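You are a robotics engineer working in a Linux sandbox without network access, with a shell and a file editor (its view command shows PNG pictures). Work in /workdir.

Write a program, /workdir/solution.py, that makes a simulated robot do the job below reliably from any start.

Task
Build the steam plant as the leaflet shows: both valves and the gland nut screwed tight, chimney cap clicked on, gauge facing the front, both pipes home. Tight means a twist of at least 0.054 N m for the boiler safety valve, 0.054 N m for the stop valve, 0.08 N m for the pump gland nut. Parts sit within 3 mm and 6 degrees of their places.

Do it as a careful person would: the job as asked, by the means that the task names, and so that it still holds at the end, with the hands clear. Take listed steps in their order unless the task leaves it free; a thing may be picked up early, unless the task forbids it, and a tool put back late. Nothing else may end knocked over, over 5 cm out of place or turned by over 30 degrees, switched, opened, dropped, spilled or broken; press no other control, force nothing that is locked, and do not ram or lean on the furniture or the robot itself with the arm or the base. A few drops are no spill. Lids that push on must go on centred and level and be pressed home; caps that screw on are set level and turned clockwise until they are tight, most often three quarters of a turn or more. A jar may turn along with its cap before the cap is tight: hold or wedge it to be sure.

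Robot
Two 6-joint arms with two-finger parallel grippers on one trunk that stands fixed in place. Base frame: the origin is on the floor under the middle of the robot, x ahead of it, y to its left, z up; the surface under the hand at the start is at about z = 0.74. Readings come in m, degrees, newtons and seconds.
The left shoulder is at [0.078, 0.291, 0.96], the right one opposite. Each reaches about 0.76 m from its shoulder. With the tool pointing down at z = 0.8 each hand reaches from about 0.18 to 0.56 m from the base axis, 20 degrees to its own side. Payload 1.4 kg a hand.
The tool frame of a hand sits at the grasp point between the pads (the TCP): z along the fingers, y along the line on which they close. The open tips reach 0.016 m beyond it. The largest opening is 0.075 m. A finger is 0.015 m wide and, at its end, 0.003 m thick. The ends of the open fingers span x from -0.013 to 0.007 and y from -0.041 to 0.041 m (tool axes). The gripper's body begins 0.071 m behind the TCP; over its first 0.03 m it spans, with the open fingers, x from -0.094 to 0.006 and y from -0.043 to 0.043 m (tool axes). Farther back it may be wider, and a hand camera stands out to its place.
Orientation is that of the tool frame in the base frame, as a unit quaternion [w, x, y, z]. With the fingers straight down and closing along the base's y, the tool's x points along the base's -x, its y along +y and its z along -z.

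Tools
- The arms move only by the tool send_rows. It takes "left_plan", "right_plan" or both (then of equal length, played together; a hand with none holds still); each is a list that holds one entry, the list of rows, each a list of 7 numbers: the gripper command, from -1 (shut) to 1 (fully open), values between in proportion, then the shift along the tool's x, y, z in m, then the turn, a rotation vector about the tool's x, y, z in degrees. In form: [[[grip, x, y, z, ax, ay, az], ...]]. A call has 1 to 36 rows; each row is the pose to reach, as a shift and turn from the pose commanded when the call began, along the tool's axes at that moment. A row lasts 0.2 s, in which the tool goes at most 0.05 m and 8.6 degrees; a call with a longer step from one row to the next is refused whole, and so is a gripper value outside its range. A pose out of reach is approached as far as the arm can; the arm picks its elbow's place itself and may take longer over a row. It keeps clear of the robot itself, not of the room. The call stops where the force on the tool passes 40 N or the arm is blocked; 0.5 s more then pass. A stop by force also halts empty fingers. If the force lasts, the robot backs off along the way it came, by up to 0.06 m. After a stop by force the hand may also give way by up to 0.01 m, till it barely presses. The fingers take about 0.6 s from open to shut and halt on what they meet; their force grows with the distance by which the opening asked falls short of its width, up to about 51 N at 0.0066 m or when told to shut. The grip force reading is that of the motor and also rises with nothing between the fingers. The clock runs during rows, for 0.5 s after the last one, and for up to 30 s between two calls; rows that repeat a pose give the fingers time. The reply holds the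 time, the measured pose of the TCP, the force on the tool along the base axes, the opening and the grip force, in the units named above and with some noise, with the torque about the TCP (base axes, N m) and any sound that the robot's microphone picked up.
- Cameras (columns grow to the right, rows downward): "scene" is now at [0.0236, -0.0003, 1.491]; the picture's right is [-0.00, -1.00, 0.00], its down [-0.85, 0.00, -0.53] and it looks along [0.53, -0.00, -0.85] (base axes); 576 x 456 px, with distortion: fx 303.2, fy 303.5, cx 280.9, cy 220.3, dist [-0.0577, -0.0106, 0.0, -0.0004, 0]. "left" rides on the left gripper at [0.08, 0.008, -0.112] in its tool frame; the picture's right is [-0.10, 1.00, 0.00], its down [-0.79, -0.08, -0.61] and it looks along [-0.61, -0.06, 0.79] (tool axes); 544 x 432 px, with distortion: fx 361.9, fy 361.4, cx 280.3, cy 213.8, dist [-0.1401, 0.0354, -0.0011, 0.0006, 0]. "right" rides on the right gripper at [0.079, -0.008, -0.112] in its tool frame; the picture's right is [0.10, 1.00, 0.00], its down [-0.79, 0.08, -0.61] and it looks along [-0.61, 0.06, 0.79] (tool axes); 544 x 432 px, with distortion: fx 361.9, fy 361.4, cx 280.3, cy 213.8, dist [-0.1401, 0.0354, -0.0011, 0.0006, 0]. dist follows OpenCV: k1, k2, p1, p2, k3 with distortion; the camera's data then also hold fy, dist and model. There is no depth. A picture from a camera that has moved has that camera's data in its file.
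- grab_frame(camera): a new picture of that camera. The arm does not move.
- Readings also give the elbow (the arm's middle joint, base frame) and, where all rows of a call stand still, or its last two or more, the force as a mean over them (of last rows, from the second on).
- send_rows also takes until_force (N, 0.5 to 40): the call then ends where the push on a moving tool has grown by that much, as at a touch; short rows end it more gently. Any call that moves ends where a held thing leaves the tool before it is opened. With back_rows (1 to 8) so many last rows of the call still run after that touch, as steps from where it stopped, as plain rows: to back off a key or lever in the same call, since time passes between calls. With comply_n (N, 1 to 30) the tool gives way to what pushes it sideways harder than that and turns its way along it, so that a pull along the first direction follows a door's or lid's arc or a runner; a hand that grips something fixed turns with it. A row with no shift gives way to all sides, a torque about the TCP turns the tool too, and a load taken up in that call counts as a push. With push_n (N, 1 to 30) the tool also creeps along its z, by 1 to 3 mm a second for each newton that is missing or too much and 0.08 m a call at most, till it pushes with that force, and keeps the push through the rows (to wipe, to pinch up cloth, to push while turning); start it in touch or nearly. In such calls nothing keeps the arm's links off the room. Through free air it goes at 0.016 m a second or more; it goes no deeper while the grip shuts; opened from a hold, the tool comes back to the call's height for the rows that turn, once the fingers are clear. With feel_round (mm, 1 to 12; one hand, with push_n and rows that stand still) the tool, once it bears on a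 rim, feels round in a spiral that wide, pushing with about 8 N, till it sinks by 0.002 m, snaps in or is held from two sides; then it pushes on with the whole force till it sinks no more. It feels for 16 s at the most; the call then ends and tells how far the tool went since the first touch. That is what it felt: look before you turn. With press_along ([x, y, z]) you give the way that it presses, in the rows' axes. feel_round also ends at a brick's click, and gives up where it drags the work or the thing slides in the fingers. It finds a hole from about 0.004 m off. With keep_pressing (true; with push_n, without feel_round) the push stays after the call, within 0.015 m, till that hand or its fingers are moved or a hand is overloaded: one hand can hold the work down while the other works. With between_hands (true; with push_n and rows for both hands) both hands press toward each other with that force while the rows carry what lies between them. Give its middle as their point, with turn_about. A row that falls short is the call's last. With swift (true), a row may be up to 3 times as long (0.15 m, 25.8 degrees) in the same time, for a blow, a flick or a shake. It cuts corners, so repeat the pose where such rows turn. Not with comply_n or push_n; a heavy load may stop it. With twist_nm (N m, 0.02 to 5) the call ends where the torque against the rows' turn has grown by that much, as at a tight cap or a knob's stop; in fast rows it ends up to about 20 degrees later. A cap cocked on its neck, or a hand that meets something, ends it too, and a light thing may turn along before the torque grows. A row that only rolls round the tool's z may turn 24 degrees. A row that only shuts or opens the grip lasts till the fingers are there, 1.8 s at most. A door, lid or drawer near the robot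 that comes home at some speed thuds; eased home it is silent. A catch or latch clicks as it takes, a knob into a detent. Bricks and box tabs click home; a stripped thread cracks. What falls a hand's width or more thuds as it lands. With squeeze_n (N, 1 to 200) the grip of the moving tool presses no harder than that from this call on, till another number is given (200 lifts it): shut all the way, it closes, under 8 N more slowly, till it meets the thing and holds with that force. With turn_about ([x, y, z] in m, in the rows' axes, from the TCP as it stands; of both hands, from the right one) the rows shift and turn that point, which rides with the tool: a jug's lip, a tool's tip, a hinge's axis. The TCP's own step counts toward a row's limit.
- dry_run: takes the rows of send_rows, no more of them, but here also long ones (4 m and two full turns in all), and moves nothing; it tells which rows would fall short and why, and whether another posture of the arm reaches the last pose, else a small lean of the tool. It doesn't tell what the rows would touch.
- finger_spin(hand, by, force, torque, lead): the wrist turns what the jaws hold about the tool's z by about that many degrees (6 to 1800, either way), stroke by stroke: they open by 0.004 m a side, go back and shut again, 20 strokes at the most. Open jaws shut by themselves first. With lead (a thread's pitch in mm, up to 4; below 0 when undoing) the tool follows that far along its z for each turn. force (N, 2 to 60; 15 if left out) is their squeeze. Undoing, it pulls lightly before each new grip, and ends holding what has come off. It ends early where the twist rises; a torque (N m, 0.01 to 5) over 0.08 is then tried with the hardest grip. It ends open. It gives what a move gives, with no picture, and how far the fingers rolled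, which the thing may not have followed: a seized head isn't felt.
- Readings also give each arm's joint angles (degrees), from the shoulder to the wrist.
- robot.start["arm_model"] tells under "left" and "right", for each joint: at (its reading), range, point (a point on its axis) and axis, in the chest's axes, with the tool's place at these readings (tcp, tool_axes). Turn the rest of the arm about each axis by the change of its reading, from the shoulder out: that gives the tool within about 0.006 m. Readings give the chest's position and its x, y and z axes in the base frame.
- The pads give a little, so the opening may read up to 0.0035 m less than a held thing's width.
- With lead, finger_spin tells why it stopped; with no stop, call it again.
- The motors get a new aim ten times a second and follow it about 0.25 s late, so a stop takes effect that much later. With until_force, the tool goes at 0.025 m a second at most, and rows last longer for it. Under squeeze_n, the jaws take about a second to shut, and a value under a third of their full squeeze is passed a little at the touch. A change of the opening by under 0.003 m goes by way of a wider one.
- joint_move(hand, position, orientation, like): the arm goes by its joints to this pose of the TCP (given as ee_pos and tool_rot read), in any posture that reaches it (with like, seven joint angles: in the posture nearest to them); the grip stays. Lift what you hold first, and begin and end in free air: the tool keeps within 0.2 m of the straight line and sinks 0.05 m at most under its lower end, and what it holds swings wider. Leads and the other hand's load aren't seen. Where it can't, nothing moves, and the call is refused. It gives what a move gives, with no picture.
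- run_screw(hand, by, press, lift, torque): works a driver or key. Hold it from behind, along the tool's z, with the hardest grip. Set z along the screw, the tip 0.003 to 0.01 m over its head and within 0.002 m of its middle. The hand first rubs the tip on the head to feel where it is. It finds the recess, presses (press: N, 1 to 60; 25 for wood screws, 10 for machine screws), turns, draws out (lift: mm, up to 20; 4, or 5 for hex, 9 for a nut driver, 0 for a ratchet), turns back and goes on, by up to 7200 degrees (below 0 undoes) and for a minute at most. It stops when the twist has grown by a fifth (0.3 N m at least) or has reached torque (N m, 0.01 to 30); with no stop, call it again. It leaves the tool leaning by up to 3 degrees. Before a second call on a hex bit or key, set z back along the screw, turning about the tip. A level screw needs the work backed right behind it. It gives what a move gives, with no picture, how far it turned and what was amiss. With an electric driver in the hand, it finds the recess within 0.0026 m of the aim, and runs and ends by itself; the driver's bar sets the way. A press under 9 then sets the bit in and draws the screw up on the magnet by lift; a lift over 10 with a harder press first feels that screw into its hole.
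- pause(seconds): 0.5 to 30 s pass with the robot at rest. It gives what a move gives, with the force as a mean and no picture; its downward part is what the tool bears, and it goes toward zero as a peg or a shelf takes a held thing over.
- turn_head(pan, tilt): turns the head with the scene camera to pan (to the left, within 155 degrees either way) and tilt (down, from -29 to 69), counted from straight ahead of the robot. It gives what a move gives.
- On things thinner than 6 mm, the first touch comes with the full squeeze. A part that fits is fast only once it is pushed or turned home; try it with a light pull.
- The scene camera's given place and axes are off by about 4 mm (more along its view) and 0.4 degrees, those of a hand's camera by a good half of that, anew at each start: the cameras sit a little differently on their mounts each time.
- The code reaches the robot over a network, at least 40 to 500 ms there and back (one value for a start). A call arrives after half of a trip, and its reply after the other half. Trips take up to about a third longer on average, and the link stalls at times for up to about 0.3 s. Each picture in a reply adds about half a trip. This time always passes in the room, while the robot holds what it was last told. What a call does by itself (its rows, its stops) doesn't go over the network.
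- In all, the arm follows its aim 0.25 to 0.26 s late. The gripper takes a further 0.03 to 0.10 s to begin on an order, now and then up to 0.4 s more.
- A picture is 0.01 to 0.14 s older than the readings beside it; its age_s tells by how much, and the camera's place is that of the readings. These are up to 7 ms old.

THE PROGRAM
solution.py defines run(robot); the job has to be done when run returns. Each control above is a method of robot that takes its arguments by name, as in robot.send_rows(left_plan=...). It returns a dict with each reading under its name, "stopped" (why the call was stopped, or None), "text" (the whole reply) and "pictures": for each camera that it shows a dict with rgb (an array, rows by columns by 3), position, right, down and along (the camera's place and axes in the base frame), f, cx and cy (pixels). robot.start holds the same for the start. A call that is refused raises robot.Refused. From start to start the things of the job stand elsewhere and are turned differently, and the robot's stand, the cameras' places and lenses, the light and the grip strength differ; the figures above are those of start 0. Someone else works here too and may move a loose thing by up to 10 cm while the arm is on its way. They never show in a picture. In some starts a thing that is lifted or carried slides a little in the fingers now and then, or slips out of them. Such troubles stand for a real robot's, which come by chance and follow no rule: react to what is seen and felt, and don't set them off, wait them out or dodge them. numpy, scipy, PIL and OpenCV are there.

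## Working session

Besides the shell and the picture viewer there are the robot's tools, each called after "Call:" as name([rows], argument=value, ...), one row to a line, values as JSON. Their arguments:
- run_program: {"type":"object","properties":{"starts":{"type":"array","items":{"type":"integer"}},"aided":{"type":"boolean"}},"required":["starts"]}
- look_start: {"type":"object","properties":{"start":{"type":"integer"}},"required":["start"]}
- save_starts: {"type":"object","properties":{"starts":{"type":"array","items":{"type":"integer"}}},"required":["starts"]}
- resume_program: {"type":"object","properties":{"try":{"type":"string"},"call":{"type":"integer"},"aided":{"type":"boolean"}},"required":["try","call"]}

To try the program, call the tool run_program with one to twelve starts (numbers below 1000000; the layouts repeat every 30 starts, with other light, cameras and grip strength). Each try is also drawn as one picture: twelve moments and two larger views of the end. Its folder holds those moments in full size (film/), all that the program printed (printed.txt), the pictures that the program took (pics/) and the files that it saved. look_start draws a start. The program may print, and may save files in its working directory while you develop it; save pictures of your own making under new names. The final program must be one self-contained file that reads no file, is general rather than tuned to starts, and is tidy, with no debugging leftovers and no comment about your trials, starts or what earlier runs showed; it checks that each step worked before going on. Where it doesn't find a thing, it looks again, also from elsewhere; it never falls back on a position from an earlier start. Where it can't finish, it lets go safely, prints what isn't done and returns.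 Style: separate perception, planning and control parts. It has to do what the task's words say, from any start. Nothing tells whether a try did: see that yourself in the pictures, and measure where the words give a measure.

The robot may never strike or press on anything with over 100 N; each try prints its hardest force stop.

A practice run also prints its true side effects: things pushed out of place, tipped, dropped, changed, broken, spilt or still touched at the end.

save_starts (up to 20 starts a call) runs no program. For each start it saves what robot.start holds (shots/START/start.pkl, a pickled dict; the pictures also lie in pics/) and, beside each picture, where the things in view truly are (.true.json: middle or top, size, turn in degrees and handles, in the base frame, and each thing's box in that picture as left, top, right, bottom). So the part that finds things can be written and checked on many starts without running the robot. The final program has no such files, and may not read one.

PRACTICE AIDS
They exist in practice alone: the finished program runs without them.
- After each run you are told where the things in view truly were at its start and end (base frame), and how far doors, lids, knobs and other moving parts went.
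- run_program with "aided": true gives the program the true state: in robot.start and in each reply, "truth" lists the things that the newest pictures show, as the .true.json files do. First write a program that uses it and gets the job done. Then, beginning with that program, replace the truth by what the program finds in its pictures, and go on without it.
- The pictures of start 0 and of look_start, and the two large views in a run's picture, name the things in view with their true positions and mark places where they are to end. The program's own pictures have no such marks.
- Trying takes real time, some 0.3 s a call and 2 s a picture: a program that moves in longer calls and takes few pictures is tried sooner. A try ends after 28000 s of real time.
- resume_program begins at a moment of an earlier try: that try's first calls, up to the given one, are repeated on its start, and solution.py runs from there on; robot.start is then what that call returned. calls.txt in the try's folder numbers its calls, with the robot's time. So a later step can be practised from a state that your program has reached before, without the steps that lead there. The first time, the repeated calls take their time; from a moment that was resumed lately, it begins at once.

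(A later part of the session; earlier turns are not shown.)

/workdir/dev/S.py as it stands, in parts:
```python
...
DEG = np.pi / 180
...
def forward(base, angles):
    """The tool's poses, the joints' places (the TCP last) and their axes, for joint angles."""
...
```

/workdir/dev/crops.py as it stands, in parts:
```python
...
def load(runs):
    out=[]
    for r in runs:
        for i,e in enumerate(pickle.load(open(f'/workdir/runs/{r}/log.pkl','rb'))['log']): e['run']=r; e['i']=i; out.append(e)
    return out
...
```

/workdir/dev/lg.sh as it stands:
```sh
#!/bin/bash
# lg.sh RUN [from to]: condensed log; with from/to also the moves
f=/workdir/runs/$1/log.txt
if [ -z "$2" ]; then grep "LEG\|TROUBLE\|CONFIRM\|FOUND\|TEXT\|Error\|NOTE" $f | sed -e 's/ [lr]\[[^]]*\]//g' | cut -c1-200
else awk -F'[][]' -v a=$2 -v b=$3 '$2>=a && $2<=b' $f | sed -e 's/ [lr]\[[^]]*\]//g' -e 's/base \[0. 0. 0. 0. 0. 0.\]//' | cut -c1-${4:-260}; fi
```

```bash
cd /workdir; cat src/28_search.py
```

```text
# =============================================================================
# Perception: finding the parts
# =============================================================================

VOXEL, LAYER, LAYERS = 4 * MM, 5 * MM, 18
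LEAST_QUALITY, SURE_QUALITY = 0.55, 0.75


def shown_share(view, body, others):
    points = carry(body.world, body.shape.skin[::len(body.shape.skin) // 16])
    return view.sees(points, others).mean() if view.may_show(body) else 0.0


def best_views(views, body, others, count):
    """Views that show the body large and from different sides."""
    sights = np.array([view.world[:3, 3] - body.middle for view in views])
    worth = np.array([shown_share(view, body, others) * view.focal[0] for view in views])
    worth, chosen = worth / np.linalg.norm(sights, axis=1), []
    while len(chosen) < count and worth.max() > 0:
        chosen.append(views[worth.argmax()])
        worth *= np.minimum(angle_between(sights, sights[worth.argmax()]) / (40 * DEG), 1) ** 0.5
        worth[views.index(chosen[-1])] = 0
    return chosen


def neighbours(body, bodies, reach=0.12):
    return [other for other in bodies if other.name != body.name
            and np.linalg.norm(other.middle - body.middle) < reach + other.shape.radius < 0.3]


def edge_support(outlines):
    outlines = list(outlines)
    return sum(o.support() * len(o) for o in outlines) / (sum(map(len, outlines)) + 10)


def loosen_on_floor(scene, body, lean, distance=6 * MM, angle=15 * DEG):
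    """Rests a body on the ground and frees it to slide, turn and roll; over a step it may also lean."""
    level = np.ptp(scene.ground(carry(body.world, body.shape.hull))) < MM
    upright = level and body.local[2, 2] > np.cos(8 * DEG) and not scene.holder_under(body.local[:3, 3])
    if upright:
        body.local = pose(align(body.local[:3, 2], UP) @ body.local[:3, :3], body.local[:3, 3])
    body.local = scene.set_down(body.shape, body.local)
    axis, lean = body.local[:3, 2], 0.7 * DEG if upright else 2 * DEG if level else lean
    info = information([distance, distance, MM if level else 2 * MM], 1.0)
    info[3:, 3:] = np.linalg.inv(angle ** 2 * (np.outer(UP, UP) + np.outer(axis, axis)) + lean ** 2 * np.eye(3))
    body.loosen_about(body.middle, info)


def end_for_end(shape, place):
    """Poses of a lying part with its ends swapped."""
    swapped = turn(UP, np.pi, carry(place, shape.skin.mean(0))) @ place
    return [swapped @ shift(z=step * MM) for step in (0, 4, -4)]


class Judge:
    """Fits resting parts to registered views and rates the outcome by edges and colours."""

    def __init__(self, scene, views):
        self.scene, self.views = scene, views
        self.evidence = {view: colour_evidence(view, scene) for view in views}

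    def colour_match(self, body, views, others):
        """The mean evidence over what the views show of a body."""
        shape, world = body.shape, body.world
        sample = slice(None, None, len(shape.skin) // 200 + 1)
        normals = shape.skin_normal[sample] @ world[:3, :3].T
        points = carry(world, shape.skin[sample]) + 0.4 * MM * normals
        total, weights = 0.0, 1e-9
        for view in views:
            sight = view.world[:3, 3] - points
            weight = dot(normals, unit(sight)) / np.linalg.norm(sight, axis=1)
            index = np.flatnonzero(weight > 0)
            index = index[view.sees(points[index], others + [body])]
            u, v = np.int32(view.project(points[index]).T + 0.5)
            total += self.evidence[view][v, u, shape.material[sample][index]] @ weight[index]
            weights += weight[index].sum()
        return total / weights / ODDS_SCALE

    def rate(self, body, outlines, others):
        gap = abs(self.scene.set_down(body.shape, body.local) - body.local)[2, 3]
        colours = self.colour_match(body, [outline.view for outline in outlines], others)
        body.quality = (edge_support(outlines) + 0.15 * colours - 0.02 * max(gap / MM - 2, 0)
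                        - 0.02 * np.clip(self.scene.imbalance(body.shape, body.local) / MM - 3, 0, 10)
                        + 0.04 * np.clip(body.local[2, 2] * 2, -1, 1))

    def try_pose(self, kind, place, views, others, stages, lean=15 * DEG):
        """Fits a part from a first pose; the body's quality tells how good it looks."""
        body = Body(kind.name, kind.shape, place)
        for spreads in stages:
            loosen_on_floor(self.scene, body, lean)
            outlines, _ = fit([(view, body) for view in views], [body], others, spreads, rounds=3)
        self.rate(body, outlines.values(), others)
        return body

    def follow(self, body):
        """The part at or near the pose that it was last seen in, rated by the first view."""
        kind, others = KINDS[body.name], neighbours(body, self.scene.bodies())

        def better(best, places, by):
            trials = [self.try_pose(kind, place, self.views, others, [(5, 2.5), (1.5, 1, 0.7)], 3 * DEG)
                      for place in places]
            return by_quality([best] + [trial for trial in trials if not best or trial.quality > best.quality + by])[0]

        best = better(None, [body.local], 0)
        if best.quality < 0.8:
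            steps = 9 * MM * np.exp(2j * np.pi * np.arange(6) / 6)
            best = better(best, [shift(step.real, step.imag) @ body.local for step in steps]
                          + [turn(UP, yaw * DEG, body.middle) @ body.local for yaw in (20, -20, 40, -40)], 0.06)
        if abs(best.local[2, 2]) < 0.8:
            best = better(best, end_for_end(kind.shape, best.local) + end_for_end(kind.shape, body.local), 0.02)
        if kind.symmetry != ROUND and (best.quality < 0.8 or abs(best.local[2, 2]) < 0.8):
            best = better(best, [best.local @ turn(UP, spin * DEG) for spin in (13, -13, 26, -26)], 0.02)
        self.rate(best, [Outline(self.views[0], best, others)], others)
        return best

    def variants(self, kind, place):
        """Poses that are easily mistaken for this one: spun, end for end, or leaning off the board."""
        middle = carry(place, kind.shape.middle)
        spins = np.arange(0, 360 / kind.symmetry, 30) * DEG if kind.symmetry else [0]
        ends = [place] if place[2, 2] > 0.8 else [
            place, turn(UP if place[2, 2] > -0.8 else X_AXIS, np.pi, middle) @ place]
        places = [end @ turn(UP, spin) for end in ends for spin in spins]
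        inset = [self.scene.inset(middle + step * MM, self.scene.board) for step in np.eye(3)]
        if abs(inset[2]) < kind.shape.radius and ends[-1][2, 2] > 0.8:
            axis = ends[-1][:3, 2]
            level = turn(unit(cross(axis, UP)), angle_between(axis, UP), middle) @ ends[-1]
            steepest = np.arctan2(18 * MM, np.ptp(kind.shape.hull[:, 1]))
            hinge = cross(unit(np.subtract(inset, inset[2])), UP)
            places += [turn(hinge, share * steepest, middle) @ level for share in (0, 0.5, 0.9)]
        return places

    def best_of(self, kind, places):
        """The best-looking body from first poses at one site, or None if the site is hidden."""
        probe = Body(kind.name, kind.shape, places[0])
        others = neighbours(probe, self.scene.bodies())
        views = best_views(self.views, probe, others, 4)
        if not views or max(shown_share(view, probe, others) for view in views) < 0.4:
            return None
        rough = lambda starts: by_quality(
            self.try_pose(kind, place, views[:2], others, [(5, 2.5)]) for place in starts)
        firsts = rough(places)
        seconds = by_quality(rough(self.variants(kind, firsts[0].local)) + firsts[1:])
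        fine = lambda starts: by_quality(
            self.try_pose(kind, place, views, others, [(3, 1.5), (1, 0.7)]) for place in starts)
        best = fine(body.local for body in seconds[:3])[0]
        if abs(best.local[2, 2]) < 0.8 and best.quality > LEAST_QUALITY:
            best = by_quality([best] + fine(end_for_end(kind.shape, best.local)))[0]
        return best


def by_quality(bodies):
    return sorted((body for body in bodies if body), key=lambda body: -body.quality)


class Finder(Judge):
    """Searches a patch of the table for parts."""

    def __init__(self, scene, views, low, high):
        super().__init__(scene, views)
        self.grid = np.stack(np.meshgrid(*map(np.arange, low, high, [VOXEL] * 2), indexing="ij"), -1)
        self.floor = scene.ground(self.grid, ramp=30 * MM)
        self.volume = self.gather_volume()
        behind = carry(inverse(scene.leaflet.world), np.dstack([self.grid, self.floor]))
        self.taken = (behind[..., 1] > -5 * MM) & (abs(behind[..., 0]) < LEAFLET.high[0])
        self.taken |= scene.off_table(self.grid) > 10 * MM

    def gather_volume(self):
        """The views' mean evidence, by material, layer above the floor and place."""
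        known = self.scene.holders + list(self.scene.parts.values())
        masks = {view: open_pixels(view, known) * self.scene.table_pixels(view) for view in self.views}
        volume = np.zeros((len(PART_MATERIALS), LAYERS) + self.floor.shape, np.float32)
        for layer in range(LAYERS):
            points = np.dstack([self.grid, self.floor + (layer + 0.5) * LAYER]).reshape(-1, 3)
            total, weights = np.full((len(points), len(volume)), -0.5, np.float32), np.full(len(points), 0.5)
            for view in self.views:
                local = carry(inverse(view.world), points)
                index = np.flatnonzero(abs(local[:, :2]).max(1) < local[:, 2])
                pixels = view.pixels(local[index])
                inside = view.contains(pixels)
                index, (u, v) = index[inside], np.int32(pixels[inside].T + 0.5)
                weight = masks[view][v, u] * np.minimum(0.3 / local[index, 2], 1)
                total[index] += self.evidence[view][v, u] * np.float32(weight[:, None] / ODDS_SCALE)
                weights[index] += weight
            volume[:, layer] = (total.T / weights).reshape((-1,) + self.floor.shape)
        return volume

    def exclude(self, body):
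        """Keeps other parts out of the room that a body takes up."""
        points = carry(body.world, body.shape.skin)
        mask = np.zeros(self.floor.shape, np.uint8)
        cells = np.int32((points[:, :2] - self.grid[0, 0]) / VOXEL + 0.5)
        cv2.fillConvexPoly(mask, cv2.convexHull(cells[:, ::-1].copy()), 1)
        self.volume[:, :, mask > 0] = np.minimum(self.volume[:, :, mask > 0], -1)

    def colour_scores(self, shape, place):
        """The evidence for a part in this attitude at every place of the grid; all its materials count."""
        shown = np.flatnonzero(shape.skin_normal @ place[2, :3] > -0.5)
        sample = np.random.default_rng(0).choice(shown, 90)
        points, materials = carry(place, shape.skin[sample]), shape.material[sample]
        weights = np.bincount(materials)[materials] ** -0.7
        layers = np.int32(points[:, 2] / LAYER).clip(0, LAYERS - 1)
        cells, pad = np.int32(np.round(points[:, :2] / VOXEL)), 20
        rows, columns = self.floor.shape
        score = np.zeros((rows + 2 * pad, columns + 2 * pad), np.float32)
        for material, layer, (i, j), weight in zip(materials, layers, pad - cells, weights / weights.sum()):
            score[i:i + rows, j:j + columns] += (self.volume[material, layer] + 2) * np.float32(weight)
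        return score[pad:-pad, pad:-pad] - 2

    def sites(self, kind):
        """Likely poses of a part, grouped by place, the best first."""
        attitudes = [place for rest in resting_poses(kind) for place in turned_poses(kind, rest, 20 * DEG)]
        found = []
        for place in attitudes:
            score = self.colour_scores(kind.shape, place) - 9 * self.taken + 0.15 * place[2, 2]
            for _ in range(8):
                i, j = np.unravel_index(score.argmax(), score.shape)
                found.append((score[i, j], shift(*self.grid[i, j], self.floor[i, j]) @ place))
                score[max(i - 6, 0):i + 7, max(j - 6, 0):j + 7] = -9
        sites = []
        for score, place in sorted(found, key=lambda entry: -entry[0]):
            middle = carry(place, kind.shape.middle)
            site = next((site for site in sites if np.linalg.norm(site[0] - middle) < 25 * MM), None)
            if site is None and score > -1.2:
                sites.append((middle, [place]))
            elif site is not None and len(site[1]) < 8:
                site[1].append(place)
        return [places for _, places in sites[:16]]

    def find(self, kind):
        """The best-looking pose of a part, or None if nothing looks like it."""
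        sites = self.sites(kind)
        if kind.name in HOLDERS_ON_BOARD:
            sites.insert(1, [self.scene.in_holder(kind.name)])
        found = []
        for count, places in enumerate(sites, 1):
            found = by_quality(found + [self.best_of(kind, places)])
            if found and found[0].quality > max(1.05 - 0.07 * count, SURE_QUALITY):
                break
        return found[0] if found and found[0].quality > LEAST_QUALITY else None
```

```bash
cd /workdir; bash dev/lq.sh 028_start28 1 75 200; ls runs/028_start28/m | head -20; cat dev/lq.sh; cat dev/pb.sh
```

```text
[1] 9 l0.0 F[0 -0 0] 
[2] 14 r0.0 F[1 1 -0] 
[5] 6 l0.0 F[1 1 2] 
[7] 9 l0.0 F[2 -1 1]
[9] 5 l0.0 F[-2 0 -1]
[11] 5 l0.0 F[-5 2 -3]
[13] 12 l0.0 F[3 -1 2]
[15] 7 l0.0 F[3 0 1]
[17] 11 l0.0 F[-3 -2 -2]
[19] 16 l0.0 F[0 1 1]
[20] 6 r0.0 F[-2 1 -1] 
[22] 9 r0.0 F[-2 -3 -2]
[24] 5 r0.0 F[3 2 2]
[26] 5 r0.0 F[-3 -2 -2]
[28] 12 r0.0 F[1 -0 0]
[30] 7 r0.0 F[3 -0 2]
[32] 11 r0.0 F[-3 1 -1] UNREGISTERED
[34] 16 r0.0 F[-0 1 -1]
[38] NOTE found {} missing [] 
[38] === LEG strainer left [0.44 0.51 0.75] pick 40@3 put 50@-60 width 18 
[39] 16 l29.9 F[1 -0 -0] tcp-part[-60.3 -4.2 70.2] 
[40] sight strainer q 0.55 moved [3.4 0.1 0.3]
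[40] TROUBLE strainer is not where it was TRUE [0.611, 0.088, 0.749] yaw -87.0 tilt 90 
[40] === LEG burner left final pick 0@-21 put 0@3 width 34 
[41] 8 l46.1 F[4 -2 -1] tcp-part[-2 0.7 87.4] 
[42] sight burner q 1.17 moved [-0 0.1 -0.6]
[43] 4 l46.1 F[-1 2 2] tcp-part[-0.6 -1.4 29.7] 
[44] sight burner q 1.18 moved [-0.6 0.2 1.1]
[45] 2 l46.1 F[3 -1 -0] tcp-part[-0.6 -0.5 19.1] 
[46] 2 l46.1 F[0 0 -0] tcp-part[-0.9 0.6 6.9] 
[47] 2 l46.1 F[-1 -1 -0] tcp-part[-0.3 -0.4 -0.5] 
[48] 1 l32.8 F[-1 1 1] tcp-part[-0.6 -0.1 -1.7] 
[49] 3 l32.8 F[1 -1 -1] off[-93.2 -154.7 5] rot[0.3 -0.6 -5.8] 
[50] 19 r74.9 F[0 -0 1] 
[51] 10 l32.8 F[-3 -0 -0] off[-0.4 -0.9 20.8] rot[-0 -0.2 -0] 
[53] measure burner q 0.80 in hand [-0.1 -0.4 -0.7] [-0 0.4 -0.1] [0.9, 0.92] l32.8 F[-3 -0 -0] off[0.3 -0.1 21.3] rot[-0.1 0.1 0.1] TRUE [0.47, 0.265, 0.787] yaw 101.0 tilt 0
[54] 2 l32.8 F[3 -0 -0] off[0.3 1.3 13.6] rot[-0 0.2 0.2] 
[55] 2 l32.8 F[3 0 -2] off[-0.6 -0.2 8.4] rot[0 0 0] 
[56] 3 l32.8 F[-3 0 -0] off[1 0 6.6] rot[0 -0.3 -0] 
[57] 20 l32.8 F[-1 0 -1] off[-0.4 -0.5 2] rot[-0.1 0.3 0.2] 
[58] 10 l32.8 F[4 1 4] off[0.9 0 0.7] rot[-0.2 0 -0.1] 
[59] 2 l32.8 F[-2 0 -1] off[0.7 -0.5 1] rot[0 0.1 -0.1] 
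[61] measure burner q 0.77 in hand [0 0 -0.1] [0.1 -0.2 -0] [0.87, 0.91] l32.8 F[-2 0 -1] off[0.5 -0.4 0.7] rot[-0.1 -0.1 -0.1] TRUE [0.47, 0.265, 0.766] yaw 100.0 tilt 1
[62] 2 l32.8 F[-1 1 -1] off[0.4 -0.5 0.6] rot[-0.1 -0.1 -0.1] 
[63] 1 l45.7 F[-2 0 0] tcp-part[-0.3 -0.3 -1.2] 
[64] 3 l45.7 F[-0 -0 -2] tcp-part[0.2 -0.7 28.6] 
[65] 3 l45.7 F[-1 -1 -1] tcp-part[-0.5 0.1 87.4] 
[67] CONFIRM burner True q 0.83 base q [0.9, 0.92] [0.5 0.8 0.7 1.6 -0.2 -0] TRUE [0.47, 0.265, 0.766] yaw 100.0 tilt 0
[67] === LEG firebox left final pick 10@-88 put 0@3 width 56 
[68] 11 l68.8 F[-1 -1 -0] tcp-part[-1.1 14.9 86.4] 
[69] sight firebox q 0.99 moved [-1 -1.9 1] UNREGISTERED
[70] 4 l68.8 F[-0 1 0] tcp-part[-0 4.7 27.3] 
[71] sight firebox q 0.85 moved [0.6 -0.2 -0.4] UNREGISTERED
[72] 2 l68.8 F[0 0 -1] tcp-part[-1.4 3 17.9] 
[73] 2 l68.8 F[2 2 0] tcp-part[0.1 0.7 5.4] 
[74] 2 l68.8 F[0 0 -0] tcp-part[-0.4 -0.1 -0.9] 
[75] 1 l56.2 F[-0 0 1] tcp-part[-0.3 -0.8 -1.2] 
126_boiler.jpg
200_safety_valve.jpg
274_stop_valve.jpg
301_gauge.jpg
328_chimney.jpg
332_cap.jpg
371_cap.jpg
403_tank.jpg
40_strainer.jpg
434_pump.jpg
581_gland_nut.jpg
609_ram.jpg
636_wide_pipe.jpg
665_narrow_pipe.jpg
67_burner.jpg
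97_firebox.jpg
ck126.pkl
ck200.pkl
ck274.pkl
ck301.pkl
#!/bin/bash
# lq.sh RUN from to [width]: terse log
bash /workdir/dev/lg.sh $1 $2 $3 400 | sed -e 's/ \([lr]\) gap \([0-9.]*\) F/ \1\2 F/; s/base \[[^]]*\]//; s/ z \[[^]]*\]//; s/\.\([] ]\)/\1/g; s/ the / /g; s/  */ /g' | grep -v "END calls\|NOTE trouble" | cut -c1-${4:-170}
#!/bin/bash
# pb.sh RUN...: problems only
for r in "$@"; do for d in /workdir/runs/$r; do echo "## $(basename $d): $(grep "NOTE\|TEXT\|Error" $d/log.txt | grep -v "heard: snap'\]\|found {} missing \[\]\|NOTE missing \[\]" | sed -e 's/ [lr]\[[^]]*\]//g' -e 's/NOTE //; s/trouble: //; s/the //g; s/ calls.*//; s/ *$//' | cut -c1-110 | awk '{k=$0; sub(/^\[[0-9]*\] /,"",k); if(k==p){n++}else{if(n>1)printf " x%d",n; printf "; %s",$0; n=1}; p=k}END{if(n>1)printf " x%d",n}' | cut -c1-${W:-900})"; done; done
```

View /workdir/runs/028_start28/m/40_strainer.jpg

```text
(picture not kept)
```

```bash
cd /workdir; ls runs/028_start28/pics | head -60 | tr '\n' ' '; cat dev/views.py; cat dev/row.py; cat dev/ed.py
```

```text
000_left.json 000_left.png 000_right.json 000_right.png 000_scene.json 000_scene.png 005_scene.json 005_scene.png 007_left.json 007_left.png 010_left.json 010_left.png 012_left.json 012_left.png 014_left.json 014_left.png 017_left.json 017_left.png 020_left.json 020_left.png 022_left.json 022_left.png 026_right.json 026_right.png 029_right.json 029_right.png 031_right.json 031_right.png 034_right.json 034_right.png 036_right.json 036_right.png 039_right.json 039_right.png 041_right.json 041_right.png 045_scene.json 045_scene.png 047_scene.json 047_scene.png 050_left.json 050_left.png 052_left.json 052_left.png 055_left.json 055_left.png 065_left.json 065_left.png 066_right.json 066_right.png 075_left.json 075_left.png 076_right.json 076_right.png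 082_left.json 082_left.png 083_right.json 083_right.png 085_left.json 085_left.png """rebuild registered views of a run: views_of(run, ck, calls)"""
from viz import *
import pickle,glob,json
def views_of(run,ck,calls,off=0):
    B,k=pickle.load(open(f'/workdir/runs/{run}/m/ck{ck}.pkl','rb')); raw=pickle.load(open(f'/workdir/runs/{run}/raw.pkl','rb')); out=[]
    for n in calls:
        f=glob.glob(f'/workdir/runs/{run}/pics/{n+off:03d}_*.png')[0]; side=f.split('_')[-1][:-4]
        for h in B.rig.hands:
            r=[r for r in raw if r[0]<=n and r[1]==h.side][-1]; h.angles=r[8]; h.frame.local=h.model.tool(h.angles)
        h=B.rig.hands[side=='right']; pic=dict(h.optics); pic['rgb']=cv2.imread(f)[...,::-1].copy(); h.opening=0.03
        v=h.view_of(pic); B.scene.register(v); out.append(v)
    return B,out
import cv2,numpy as np,sys
a=[]
for n in sys.argv[2:]:
    n,_,k=n.partition(':'); i=cv2.imread(f'/workdir/runs/{sys.argv[1]}/m/{n}.jpg' if '/' not in n else f'/workdir/runs/{n}.jpg')
    t=[i[y:y+260,x:x+260] for y in range(0,i.shape[0],260) for x in range(0,i.shape[1],260)]; t=[x for x in t if x.mean()>3]
    a+=[t[int(j)] for j in k.split(',')] if k else t
n=min(6,len(a)); a+=[a[0]*0]*(-len(a)%n)
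cv2.imwrite('/tmp/v.jpg',np.vstack([np.hstack(a[i:i+n]) for i in range(0,len(a),n)]))
import re
def sub(f,a,b,n=1):
    f='/workdir/src/'+f if not f.startswith('/') else f
    s=open(f).read(); assert a in s,(f,a); open(f,'w').write(s.replace(a,b,n))
def method(f,name,new,cls=None):
    """replace (or, with an empty text, delete) a method or function"""
    f='/workdir/src/'+f; s=open(f).read(); k=s.index('class '+cls) if cls else 0
    m=re.compile(r'^( *)def %s\('%name,re.M).search(s,k); ind=len(m.group(1)); i=m.start()
    if s[:i].rstrip('\n').split('\n')[-1].strip().startswith('@'): i=s.rindex('\n',0,i-1)+1
    e=re.compile(r'\n\n+(?= {0,%d}\S)'%ind).search(s,m.end()); j=e.start() if e else len(s.rstrip('\n'))
    new=new.strip('\n')
    s=s[:i]+new+s[j:] if new else s[:i].rstrip('\n')+s[j:]
    open(f,'w').write(s)
```

```bash
cd /workdir; grep -h "left the tool" runs/02[678]_start*/log.txt | cut -c1-200 | head -20; echo; bash dev/lq.sh 028_start22 400 425 170; echo; bash dev/lq.sh 028_start8 108 135 170
```

```text
[112] TEXT ['stopped in row 9 (left hand): the held thing left the tool; the commanded pose is now the measured one'] 
[113] TROUBLE in send the left arm fell short: stopped in row 9 (left hand): the held thing left the tool; the commanded pose is now the measured one 
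[743] TEXT ['stopped in row 9 (right hand): the held thing left the tool; the commanded pose is now the measured one'] 
[744] TROUBLE in send the right arm fell short: stopped in row 9 (right hand): the held thing left the tool; the commanded pose is now the measured one 
[49] TEXT ['stopped in row 8 (left hand): the held thing left the tool; the commanded pose is now the measured one'] 
[50] TROUBLE in send the left arm fell short: stopped in row 8 (left hand): the held thing left the tool; the commanded pose is now the measured one 
[615] TEXT ['stopped in row 9 (right hand): the held thing left the tool; the commanded pose is now the measured one'] 
[616] TROUBLE in send the right arm fell short: stopped in row 9 (right hand): the held thing left the tool; the commanded pose is now the measured one 
[54] TEXT ['stopped in row 7 (left hand): the held thing left the tool; the commanded pose is now the measured one'] 
[55] TROUBLE in send the left arm fell short: stopped in row 7 (left hand): the held thing left the tool; the commanded pose is now the measured one 
[133] TEXT ['stopped in row 10 (left hand): the held thing left the tool; the commanded pose is now the measured one'] 
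[134] TROUBLE in send the left arm fell short: stopped in row 10 (left hand): the held thing left the tool; the commanded pose is now the measured one 
[439] TEXT ['stopped in row 10 (right hand): the held thing left the tool; the commanded pose is now the measured one'] 
[440] TROUBLE in send the right arm fell short: stopped in row 10 (right hand): the held thing left the tool; the commanded pose is now the measured one 
[412] TEXT ['stopped in row 1 (left hand): the held thing left the tool; the commanded pose is now the measured one'] 
[413] TROUBLE in send the left arm fell short: stopped in row 1 (left hand): the held thing left the tool; the commanded pose is now the measured one 
[413] NOTE trouble: the left arm fell short: stopped in row 1 (left hand): the held thing left the tool; the commanded pose is now the measured one 
[838] TEXT ['stopped in row 12 (left hand): the held thing left the tool; the commanded pose is now the measured one'] 
[839] TROUBLE in send the left arm fell short: stopped in row 12 (left hand): the held thing left the tool; the commanded pose is now the measured one 
[839] TROUBLE in stroke the left arm fell short: stopped in row 12 (left hand): the held thing left the tool; the commanded pose is now the measured one 

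[400] CONFIRM stop valve True q 0.80 base q [0.64, 0.84] [0.6 -0.4 0.2 0.1 -1 -0] TRUE [0.569, 0.145, 0.908] yaw -104.0 tilt 0
[400] === LEG gauge left final pick 21@73 put 20@-1 width 31 
[401] 17 r74.9 F[1 0 -1] 
[402] 18 l42.9 F[0 0 0] tcp-part[-8.1 -20.6 87.1] 
[403] sight gauge q 0.97 moved [0.3 -0.6 0]
[404] 3 l42.9 F[-2 1 1] tcp-part[-4.5 -10.9 28.8] 
[405] sight gauge q 0.98 moved [-0.1 0.2 0.1]
[406] 2 l42.9 F[-1 -0 1] tcp-part[-3.8 -6.8 18.6] 
[407] 2 l42.9 F[0 -1 -0] tcp-part[-2.7 -2.7 6.2] 
[408] 2 l42.9 F[-1 -0 0] tcp-part[-2 0.6 -0] 
[409] 2 l42.9 F[-1 -0 0] tcp-part[-0.5 -0.1 -0.8] 
[410] 1 l30.4 F[2 -1 1] tcp-part[0.1 0.1 -0.8] 
[411] 3 l0.0 F[-3 1 -1] off[-86.7 -45.6 -104.8] rot[0.7 -0.7 74.8] 
[411] TROUBLE gauge has left jaws TRUE [0.455, 0.112, 0.762] yaw 44.0 tilt 76 
[412] TEXT ['stopped in row 1 (left hand): held thing left tool; commanded pose is now measured one'] 
[412] NOTE reset send [-0 -0 0 0 0 0] 
[413] TROUBLE in send left arm fell short: stopped in row 1 (left hand): held thing left tool; commanded pose is now measured one 
[413] === LEG gauge left [0.42 0.37 0.75] pick 21@74 put 21@29 width 31 
[414] 24 r74.9 F[-2 -1 2] 
[414] TROUBLE gauge has left jaws TRUE [0.454, 0.111, 0.761] yaw 47.0 tilt 71 
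[415] 2 l0.0 F[-0 0 0] off[20.3 -251.8 15.9] rot[0 0 45] 
[416] 1 l42.6 F[-1 1 -0] tcp-part[-0.1 -0.3 -0] 
[417] 3 l42.6 F[0 0 -1] tcp-part[-4.3 -10.3 27.8] 
[418] 3 l42.6 F[-1 1 -1] tcp-part[-11.1 -28.9 82] 
[419] 11 r74.9 F[1 -3 -1] 
[421] 15 r74.9 F[-3 -1 -1]
[423] 21 r74.9 F[0 -0 1]
[424] 18 l74.6 F[-3 1 0] tcp-part[-5 18.4 43.3] 

[108] 2 l68.3 F[-8 -3 1] tcp-part[0.4 0.4 -0.2] 
[109] 1 l54.0 F[-1 -1 0] tcp-part[1 0.4 0.1] 
[110] 3 l54.0 F[-5 -3 -3] off[75.8 326.5 -58.6] rot[0.8 3.8 94] 
[111] 3 l54.0 F[5 3 -6] off[83.6 327.5 -56.9] rot[-0.4 2.6 93.5] 
[112] 6 r74.8 F[-5 -4 -1] 
[112] NOTE reset follow [-0 -1 -0 -0 -0 0] 
[114] TEXT ['stopped in row 17 (left hand): held thing left tool; commanded pose is now measured one'] 
[114] NOTE reset send [-10 -13 30 -11 -18 -24] 
[115] TROUBLE in send left arm fell short: stopped in row 17 (left hand): held thing left tool; commanded pose is now measured one 
[116] 23 r74.8 F[1 -1 2] 
[117] 10 l0.0 F[-0 1 2] off[16.9 4.1 35.2] rot[0.6 -3.6 0.7] 
[118] 22 r74.8 F[-3 -2 1] 
[118] TROUBLE boiler has left jaws TRUE [0.648, 0.479, 0.798] yaw -29.0 tilt 21 
[119] 2 l0.0 F[0 -1 1] off[17.5 5.3 35.7] rot[0.7 -3.8 0.8] 
[120] 1 l68.0 F[1 0 -0] tcp-part[0.2 -0.6 -0.6] 
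[121] 3 l68.0 F[1 0 -0] tcp-part[-18.2 8.3 20.7] 
[122] 3 l68.0 F[3 0 -0] tcp-part[-54.3 26.7 65.9] 
[123] 5 r74.8 F[2 2 -0] 
[125] 23 r74.8 F[-1 -0 1]
[127] 23 r74.8 F[1 -2 0]
[128] 10 l75.1 F[-4 -0 -2] tcp-part[-29.7 59.7 41] 
[130] 8 l75.1 F[1 1 2] tcp-part[-57.5 69.8 -40.2]
[132] 14 l75.1 F[1 1 0] tcp-part[-308.8 229.9 136.7]
[135] 6 l0.0 F[0 0 1] tcp-part[-279.4 90.2 97.2] 
```

```bash
cd /workdir; cat src/30_arm.py
```

```text
# =============================================================================
# Planning: the model of an arm
# =============================================================================

JOINT_AXES = (2, 1, 1, 1, 0, 2)
LINKS = np.array([(20, 0, 0), (0, 0, 264), (245, 0, 60), (0, 0, -74), (0, 0, 0),
                  (-44, 0, -166.3)]) * MM
FLIP = np.diag([-1.0, 1.0, -1.0])
UPPER_ARM, FOREARM = np.linalg.norm(LINKS[1]), np.linalg.norm(LINKS[2])
FOREARM_SLANT = np.arctan2(LINKS[2, 0], LINKS[2, 2])
MASSES = (0, 1.47, 1.0, 0, 0.85, 0.9)
MASS_SHARES = (0, 0.5, 0.5, 0, 0, 0.4)
COMPLIANCE = np.array([0, 0.04, 0.02, 0.34, 1.33, 0]) * DEG
LEAST_ELBOW_BEND = 16 * DEG

# The errors of an arm: its stand (6), its joints' zeros (6) and its camera's mount (6).
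STAND, ZEROS, MOUNT = slice(0, 6), slice(6, 12), slice(12, 18)
ERROR_MEAN = np.r_[0, 0, 0, 0, -0.95 * DEG, 0, np.zeros(6), 0, 0, 0, -0.3 * DEG, 0, 0]
ERROR_SPREAD = np.r_[np.array([9, 6, 5]) * MM, np.array([0.3, 0.5, 0.4]) * DEG,
                     np.array([0.4, 0.4, 0.6, 2.3, 2.3, 2.6]) * DEG,
                     np.full(3, 2.5 * MM), np.full(3, 0.25 * DEG)]


def axis_rotations(axis, angles):
    out = np.zeros(np.shape(angles) + (3, 3))
    i, j = (axis + 1) % 3, (axis + 2) % 3
    out[..., axis, axis] = 1
    out[..., i, i] = out[..., j, j] = np.cos(angles)
    out[..., j, i] = np.sin(angles)
    out[..., i, j] = -out[..., j, i]
    return out


def forward(base, angles):
    """The tool's poses, the joints' places (the TCP last) and their axes, for joint angles."""
    angles = np.asarray(angles)
    rot = np.broadcast_to(base[:3, :3], angles.shape[:-1] + (3, 3))
    places, axes = [np.broadcast_to(base[:3, 3], angles.shape[:-1] + (3,))], []
    for joint, (axis, link) in enumerate(zip(JOINT_AXES, LINKS)):
        axes.append(rot[..., axis])
        rot = rot @ axis_rotations(axis, angles[..., joint])
        places.append(places[-1] + rot @ link)
    tool = np.zeros(angles.shape[:-1] + (4, 4))
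    tool[..., :3, :3], tool[..., :3, 3], tool[..., 3, 3] = rot @ FLIP, places[-1], 1
    return tool, np.stack(places, -2), np.stack(axes, -2)


def backward(base, tools):
    """The elbow-up joint angles for tool poses; beyond reach the elbow is straight."""
    local = inverse(base) @ tools
    rot = local[..., :3, :3] @ FLIP
    wrist = local[..., :3, 3] - rot @ LINKS[5]
    yaw = np.arctan2(wrist[..., 1], wrist[..., 0])
    rot = axis_rotations(2, -yaw) @ rot
    lean = np.arctan2(rot[..., 0, 2], rot[..., 2, 2])
    out = np.hypot(wrist[..., 0], wrist[..., 1]) - LINKS[3, 2] * np.sin(lean) - LINKS[0, 0]
    up = wrist[..., 2] - LINKS[3, 2] * np.cos(lean)
    bend = np.arccos(np.clip((out ** 2 + up ** 2 - UPPER_ARM ** 2 - FOREARM ** 2)
                             / (2 * UPPER_ARM * FOREARM), -1, 1))
    shoulder = np.arctan2(out, up) - np.arctan2(FOREARM * np.sin(bend),
                                                UPPER_ARM + FOREARM * np.cos(bend))
    elbow = bend - FOREARM_SLANT
    return np.stack([yaw, shoulder, elbow, lean - shoulder - elbow,
                     -np.arcsin(np.clip(rot[..., 1, 2], -1, 1)),
                     np.arctan2(rot[..., 1, 0], rot[..., 1, 1])], -1)


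def sag(angles):
    """How far the weight of the arm bends each joint past its motor."""
    _, places, axes = forward(np.eye(4), angles)
    centres = places[..., :-1, :] + np.diff(places, axis=-2) * np.array(MASS_SHARES)[:, None]
    weights = 9.81 * np.array(MASSES)[:, None]
    moment = np.cumsum((centres * weights)[..., ::-1, :], -2)[..., ::-1, :]
    lever = moment - places[..., :-1, :] * np.cumsum(weights[::-1], 0)[::-1]
    return COMPLIANCE * dot(cross(lever, -UP), axes)


def quaternion_pose(position, quaternion):
    return pose(Rotation.from_quat(np.roll(quaternion, -1)).as_matrix(), position)


def camera_pose(picture):
    axes = np.array([picture["right"], picture["down"], picture["along"]]).T
    return pose(Rotation.from_matrix(axes).as_matrix(), picture["position"])


class ArmModel:
    """An arm as its motors read it, and the estimate of how the true arm differs from that."""

    def __init__(self, side, start):
        self.side = side
        model = start["arm_model"][side]
        chest = camera_pose(dict(zip(("right", "down", "along"), start["chest axes"]),
                                 position=start["chest position"]))
        self.base = chest @ shift(*model["point"][0][:2], model["point"][1][2])
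        ends = [self.angles(readings) for readings in np.transpose(model["range"])]
        self.low, self.high = np.minimum(*ends), np.maximum(*ends)
        self.low[2] = LEAST_ELBOW_BEND - FOREARM_SLANT
        self.mount = inverse(self.read_pose(start)) @ camera_pose(start["pictures"][side])
        self.error, self.covariance = ERROR_MEAN.copy(), np.diag(ERROR_SPREAD ** 2)

    def angles(self, readings):
        sign = 1 if self.side == "left" else -1
        return ((np.delete(readings, 2) - [0, 0, 90, 90, 90, 0]) * [-sign, 1, 1, 1, sign, sign]) * DEG

    def read_pose(self, reply):
        return quaternion_pose(reply[self.side + "_ee_pos"], reply[self.side + "_tool_rot"])

    def read_angles(self, reply):
        """The joint angles, refined by the more finely rounded tool position."""
        angles = self.angles(reply[self.side + "_joint angles"])
        tool, places, axes = forward(self.base, angles)
        lever = cross(axes, places[-1] - places[:-1]).T
        miss = reply[self.side + "_ee_pos"] - tool[:3, 3]
        return angles + lever.T @ np.linalg.solve(lever @ lever.T + 0.005 * np.eye(3), miss)

    def chain(self, angles, error=None):
        error = self.error if error is None else error
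        return forward(self.base @ twist_to_pose(error[STAND]), angles + error[ZEROS] + sag(angles))

    def tool(self, angles):
        """The true pose of the tool at these motor angles."""
        return self.chain(angles)[0]

    def solve(self, tools, exact=True):
        """The motor angles that truly bring the tool to these poses."""
        angles = backward(self.base @ twist_to_pose(self.error[STAND]), tools)
        return angles - self.error[ZEROS] - (sag(angles) if exact else 0)

    def leeway(self, angles):
        """The distance to the nearest joint limit; below zero a pose is out of reach."""
        low = self.low - self.error[ZEROS] * [0, 0, 1, 0, 0, 0]
        return np.minimum(angles - low, self.high - angles).min(-1)

    def camera_mount(self, error=None):
        return self.mount @ twist_to_pose((self.error if error is None else error)[MOUNT])

    def camera(self, angles, error=None):
        return self.chain(angles, error)[0] @ self.camera_mount(error)

    def expect(self, predict):
        """A pose that depends on the errors, its derivative by them and its covariance."""
        centre, step = predict(self.error), 1e-5
        jacobian = np.transpose([twist_between(centre, predict(self.error + step * one)) / step
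                                 for one in np.eye(len(self.error))])
        return centre, jacobian, jacobian @ self.covariance @ jacobian.T

    def learn(self, jacobian, spread, correction, remaining):
        """Takes in a pose that a fit moved by correction, from covariance spread to remaining."""
        gain = self.covariance @ jacobian.T @ np.linalg.inv(spread)
        self.error = self.error + gain @ correction
        self.covariance = self.covariance - gain @ (spread - remaining) @ gain.T
```

```bash
cd /workdir; cat dev/raw.py; grep -n "=== LEG gland" runs/028_start22/log.txt; python3 dev/raw.py 028_start22 800 840 | cut -c1-190
```

```text
import pickle,numpy as np,sys
np.set_printoptions(precision=1,suppress=True,linewidth=200)
raw=pickle.load(open(f'/workdir/runs/{sys.argv[1]}/raw.pkl','rb'))
for r in raw:
    n,side,fn,ld,q0,a0,lead,aim,ang,F,T=r
    if int(sys.argv[2])<=n<=int(sys.argv[3]): print(n,side[0],fn[:6],int(ld),'aim',np.degrees(aim),'d',np.degrees(aim-a0)[1:4],'moved',np.degrees(ang-q0)[1:4],'lag',np.degrees(aim-ang)[1:4])
744:[773] === LEG gland nut left final pick 30@-50 put 30@30 width 23 
823:[843] === LEG gland nut right final pick 40@35 put 40@45 width 23 
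800 l grip 1 aim [-22.8  49.7 -24.5 -56.2 -15.1 -25.5] d [0. 0. 0.] moved [-0.   0.1 -0. ] lag [ 0.   0.  -0.1]
801 l follow 1 aim [-30.5  67.2 -58.4 -24.3  25.5  63.2] d [ 17.4 -33.9  31.9] moved [ 14.9 -32.1  28.4] lag [ 2.5 -1.8  3.5]
802 l settle 1 aim [-30.2  67.3 -56.5 -23.6  25.1  63.2] d [0.1 2.  0.8] moved [ 2.4 -0.4  2.7] lag [0.2 0.6 1.5]
803 l settle 1 aim [-30.4  66.9 -58.4 -22.7  25.4  63.2] d [-0.4 -2.   0.8] moved [ 0.2 -2.   1.6] lag [-0.4  0.5  0.7]
804 l settle 1 aim [-30.2  66.8 -59.1 -23.5  25.6  63.2] d [-0.  -0.6 -0.8] moved [-0.1  0.3 -0.6] lag [-0.3 -0.4  0.5]
805 l grip 1 aim [-30.2  66.8 -59.1 -23.5  25.6  63.2] d [0. 0. 0.] moved [-0.4 -0.1 -0.7] lag [ 0.1 -0.3  1.3]
806 l bear 1 aim [-22.9  49.7 -24.9 -56.3 -16.3 -25.6] d [-17.2  34.2 -32.8] moved [-17.5  33.9 -32.2] lag [ 0.5 -0.   0.7]
807 l relax 1 aim [-23.1  49.2 -24.9 -56.9 -16.  -25.6] d [-0.5  0.  -0.7] moved [-0.1  0.  -0.2] lag [ 0.1 -0.   0.2]
808 l grip 1 aim [-23.1  49.2 -24.9 -56.9 -16.  -25.6] d [0. 0. 0.] moved [-0.   0.3  0. ] lag [ 0.1 -0.4  0.1]
809 l follow 1 aim [-30.5  67.2 -58.3 -24.4  25.5  63.2] d [ 17.9 -33.5  32.5] moved [ 16.1 -31.4  29.9] lag [ 1.9 -2.5  2.8]
810 l settle 1 aim [-30.3  67.2 -57.2 -23.9  25.7  63.2] d [0.  1.2 0.5] moved [ 1.7 -0.6  2.6] lag [ 0.3 -0.7  0.7]
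811 l settle 1 aim [-30.6  66.8 -58.7 -24.   26.   63.2] d [-0.4 -1.5 -0.2] moved [-0.2 -2.6  0.6] lag [ 0.   0.4 -0.2]
812 l settle 1 aim [-30.4  67.  -57.8 -24.7  25.5  63.2] d [ 0.2  0.8 -0.7] moved [ 0.5  1.9 -1.3] lag [-0.3 -0.7  0.5]
813 l grip 1 aim [-30.4  67.  -57.8 -24.7  25.5  63.2] d [0. 0. 0.] moved [-0.5  0.8 -0.6] lag [ 0.2 -1.4  1.1]
814 l bear 1 aim [-22.8  50.2 -23.5 -58.1 -15.2 -26.3] d [-16.7  34.4 -33.4] moved [-16.9  33.6 -33.5] lag [ 0.4 -0.7  1.2]
815 l relax 1 aim [-23.1  49.8 -22.8 -59.3 -14.8 -25.7] d [-0.4  0.7 -1.2] moved [ 0.1 -0.3  0.2] lag [-0.1  0.3 -0.2]
816 l grip 1 aim [-23.1  49.8 -22.8 -59.3 -14.8 -25.7] d [0. 0. 0.] moved [-0.   0.1 -0. ] lag [-0.1  0.2 -0.2]
817 l follow 1 aim [-30.5  67.2 -58.3 -24.5  25.5  63.2] d [ 17.3 -35.5  34.8] moved [ 14.2 -32.9  31. ] lag [ 3.  -2.3  3.6]
818 l settle 1 aim [-30.1  67.3 -56.3 -24.2  24.8  63.2] d [0.1 2.  0.3] moved [ 2.6 -0.9  2.9] lag [0.6 0.6 1. ]
819 l settle 1 aim [-30.2  66.9 -57.7 -23.8  25.4  63.2] d [-0.3 -1.4  0.4] moved [ 0.  -0.9  0.8] lag [0.2 0.1 0.6]
820 l settle 1 aim [-30.2  66.9 -58.1 -24.4  25.4  63.2] d [-0.  -0.4 -0.6] moved [-0.2  0.5 -0.4] lag [ 0.4 -0.9  0.4]
821 l grip 1 aim [-30.2  66.9 -58.1 -24.4  25.4  63.2] d [0. 0. 0.] moved [-0.  -0.1 -1. ] lag [ 0.5 -0.8  1.4]
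822 l bear 1 aim [-22.9  49.9 -24.5 -56.8 -16.4 -25.6] d [-17.   33.6 -32.4] moved [-16.8  33.7 -31.7] lag [ 0.3 -0.9  0.7]
823 l relax 1 aim [-23.3  49.6 -23.6 -57.6 -15.8 -25.1] d [-0.3  0.9 -0.7] moved [ 0.  -0.1  0.1] lag [-0.   0.1 -0.1]
824 l grip 1 aim [-23.3  49.6 -23.6 -57.6 -15.8 -25.1] d [0. 0. 0.] moved [-0.   0.3 -0.2] lag [-0.  -0.2  0.1]
825 l follow 1 aim [-30.5  67.1 -58.2 -24.5  25.5  63.2] d [ 17.5 -34.5  33. ] moved [ 16.1 -34.9  29.7] lag [1.4 0.2 3.4]
826 l settle 1 aim [-30.2  67.2 -56.6 -23.   26.1  63.2] d [0.  1.6 1.5] moved [1.8 0.6 3. ] lag [-0.4  1.2  2. ]
827 l settle 1 aim [-30.2  67.1 -58.6 -21.7  26.8  63.2] d [-0.1 -2.   1.3] moved [-0.3 -1.8  3.3] lag [-0.2  1.  -0.1]
828 l settle 1 aim [-30.1  67.4 -58.  -23.4  26.3  63.2] d [ 0.3  0.6 -1.6] moved [ 0.6  0.5 -3.3] lag [-0.5  1.1  1.6]
829 l grip 1 aim [-30.1  67.4 -58.  -23.4  26.3  63.2] d [0. 0. 0.] moved [-0.6  1.2 -0.6] lag [ 0.2 -0.1  2.3]
830 l bear 1 aim [-23.   49.6 -23.  -58.3 -16.  -25.3] d [-17.7  35.  -34.9] moved [-17.8  35.2 -34.2] lag [ 0.2 -0.3  1.5]
831 l relax 1 aim [-23.3  49.4 -22.7 -59.8 -15.8 -24.7] d [-0.2  0.3 -1.5] moved [ 0.  -0.1  0.1] lag [-0.   0.1 -0.1]
832 l grip 1 aim [-23.3  49.4 -22.7 -59.8 -15.8 -24.7] d [0. 0. 0.] moved [-0.   0.  -0.1] lag [-0.   0.1 -0. ]
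833 l follow 1 aim [-30.5  67.1 -58.1 -24.6  25.5  63.2] d [ 17.7 -35.4  35.2] moved [ 16.2 -33.9  32.7] lag [ 1.5 -1.4  2.5]
834 l settle 1 aim [-30.3  67.2 -56.8 -23.7  25.6  63.2] d [0.  1.3 0.9] moved [ 1.5 -0.3  3. ] lag [0.1 0.2 0.3]
835 l settle 1 aim [-30.5  66.9 -58.6 -24.5  25.8  63.2] d [-0.2 -1.8 -0.8] moved [-0.4 -0.6 -0.7] lag [ 0.2 -1.   0.2]
836 l settle 1 aim [-30.5  66.9 -58.8 -24.9  26.   63.2] d [-0.  -0.2 -0.5] moved [-0.1 -1.1 -0.3] lag [ 0.3 -0.1  0.1]
837 l grip 1 aim [-30.5  66.9 -58.8 -24.9  26.   63.2] d [0. 0. 0.] moved [-0.2  1.  -1.1] lag [ 0.4 -1.1  1.2]
839 l bear 1 aim [-23.2  48.7 -23.3 -60.  -16.  -24.6] d [-18.2  35.5 -35.1] moved [-17.8  34.3 -34. ] lag [0.  0.1 0.1]
840 l relax 1 aim [-23.3  48.7 -23.4 -60.1 -16.1 -24.6] d [-0.  -0.1 -0.1] moved [ 0.  -0.4  0.6] lag [-0.   0.4 -0.6]
```

```bash
cd /workdir; cat > dev/stretch.py <<'E'
import pickle,glob,numpy as np,re
from S import *
np.set_printoptions(precision=1,suppress=True,linewidth=200)
rows=[];drift=[]
for d in sorted(glob.glob('/workdir/runs/02[78]_start*')):
    try: raw=pickle.load(open(d+'/raw.pkl','rb'))
    except Exception: continue
    prev={}
    for r in raw:
        n,side,fn,ld,q0,a0,lead,aim,ang,F,T=r
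        p=prev.setdefault(side,[])
        tip=lambda q: forward(np.eye(4),q)[0][:3,3]*1e3
        if fn=='follow': rows.append((ang[2]/DEG,np.linalg.norm(tip(aim-lead)-tip(ang)),np.linalg.norm(tip(aim)-tip(a0)),abs(aim-a0).max()/DEG))
        if fn=='grip' and p and p[-1] in('settle','follow'):
            k=0
            while p[-1-k]=='settle': k+=1
            drift.append((ang[2]/DEG,np.linalg.norm(tip(ang)-tip(q0)),k,ld))
        p.append(fn)
rows=np.array(rows);drift=np.array(drift)
edges=[-70,-56,-52,-48,-44,-40,-30,-15,0,30,90]
for a,b in zip(edges,edges[1:]):
    m=(rows[:,0]>=a)&(rows[:,0]<b); k=(drift[:,0]>=a)&(drift[:,0]<b)
    print(a,b,'follow n',m.sum(),'lag',np.percentile(rows[m,1],[50,90,99]),'| grips n',k.sum(),'(regrips',int(drift[k,3].sum()),') drift',np.percentile(drift[k,1],[50,90,100]) if k.any() else '', 'settles',np.bincount(drift[k,2].astype(int)))
E
dev/py stretch.py
```

```text
-70 -56 follow n 54 lag [ 3.2  8.9 39.8] | grips n 46 (regrips 46 ) drift [2.7 5.3 7.8] settles [ 3  6  3 34]
-56 -52 follow n 191 lag [ 2.9  8.8 19.6] | grips n 143 (regrips 140 ) drift [2.2 4.2 6.1] settles [67 13 13 49  1]
-52 -48 follow n 281 lag [ 2.8  6.4 19. ] | grips n 189 (regrips 181 ) drift [2.1 4.  7.9] settles [89 26 29 40  5]
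-48 -44 follow n 363 lag [ 3.2  7.5 20.4] | grips n 100 (regrips 84 ) drift [1.8 3.9 6. ] settles [53 15 11 17  4]
-44 -40 follow n 370 lag [ 3.4  7.5 20. ] | grips n 58 (regrips 39 ) drift [1.3 3.  5.2] settles [29 10  8  8  3]
-40 -30 follow n 1089 lag [ 3.3  6.6 19.7] | grips n 176 (regrips 135 ) drift [1.3 2.6 6.2] settles [65 45 26 34  6]
-30 -15 follow n 1292 lag [ 3.4  6.6 18. ] | grips n 199 (regrips 144 ) drift [1.1 2.6 3.8] settles [69 47 35 43  5]
-15 0 follow n 1100 lag [ 3.2  5.9 18.8] | grips n 83 (regrips 31 ) drift [1.  2.1 3.5] settles [37 17 10 15  4]
0 30 follow n 2101 lag [ 2.8  5.4 13.8] | grips n 159 (regrips 18 ) drift [0.6 1.5 2.6] settles [59 47 29 17  7]
30 90 follow n 989 lag [ 2.7  5.2 14.7] | grips n 106 (regrips 2 ) drift [0.7 1.6 2.7] settles [48 23 21  9  5]
```

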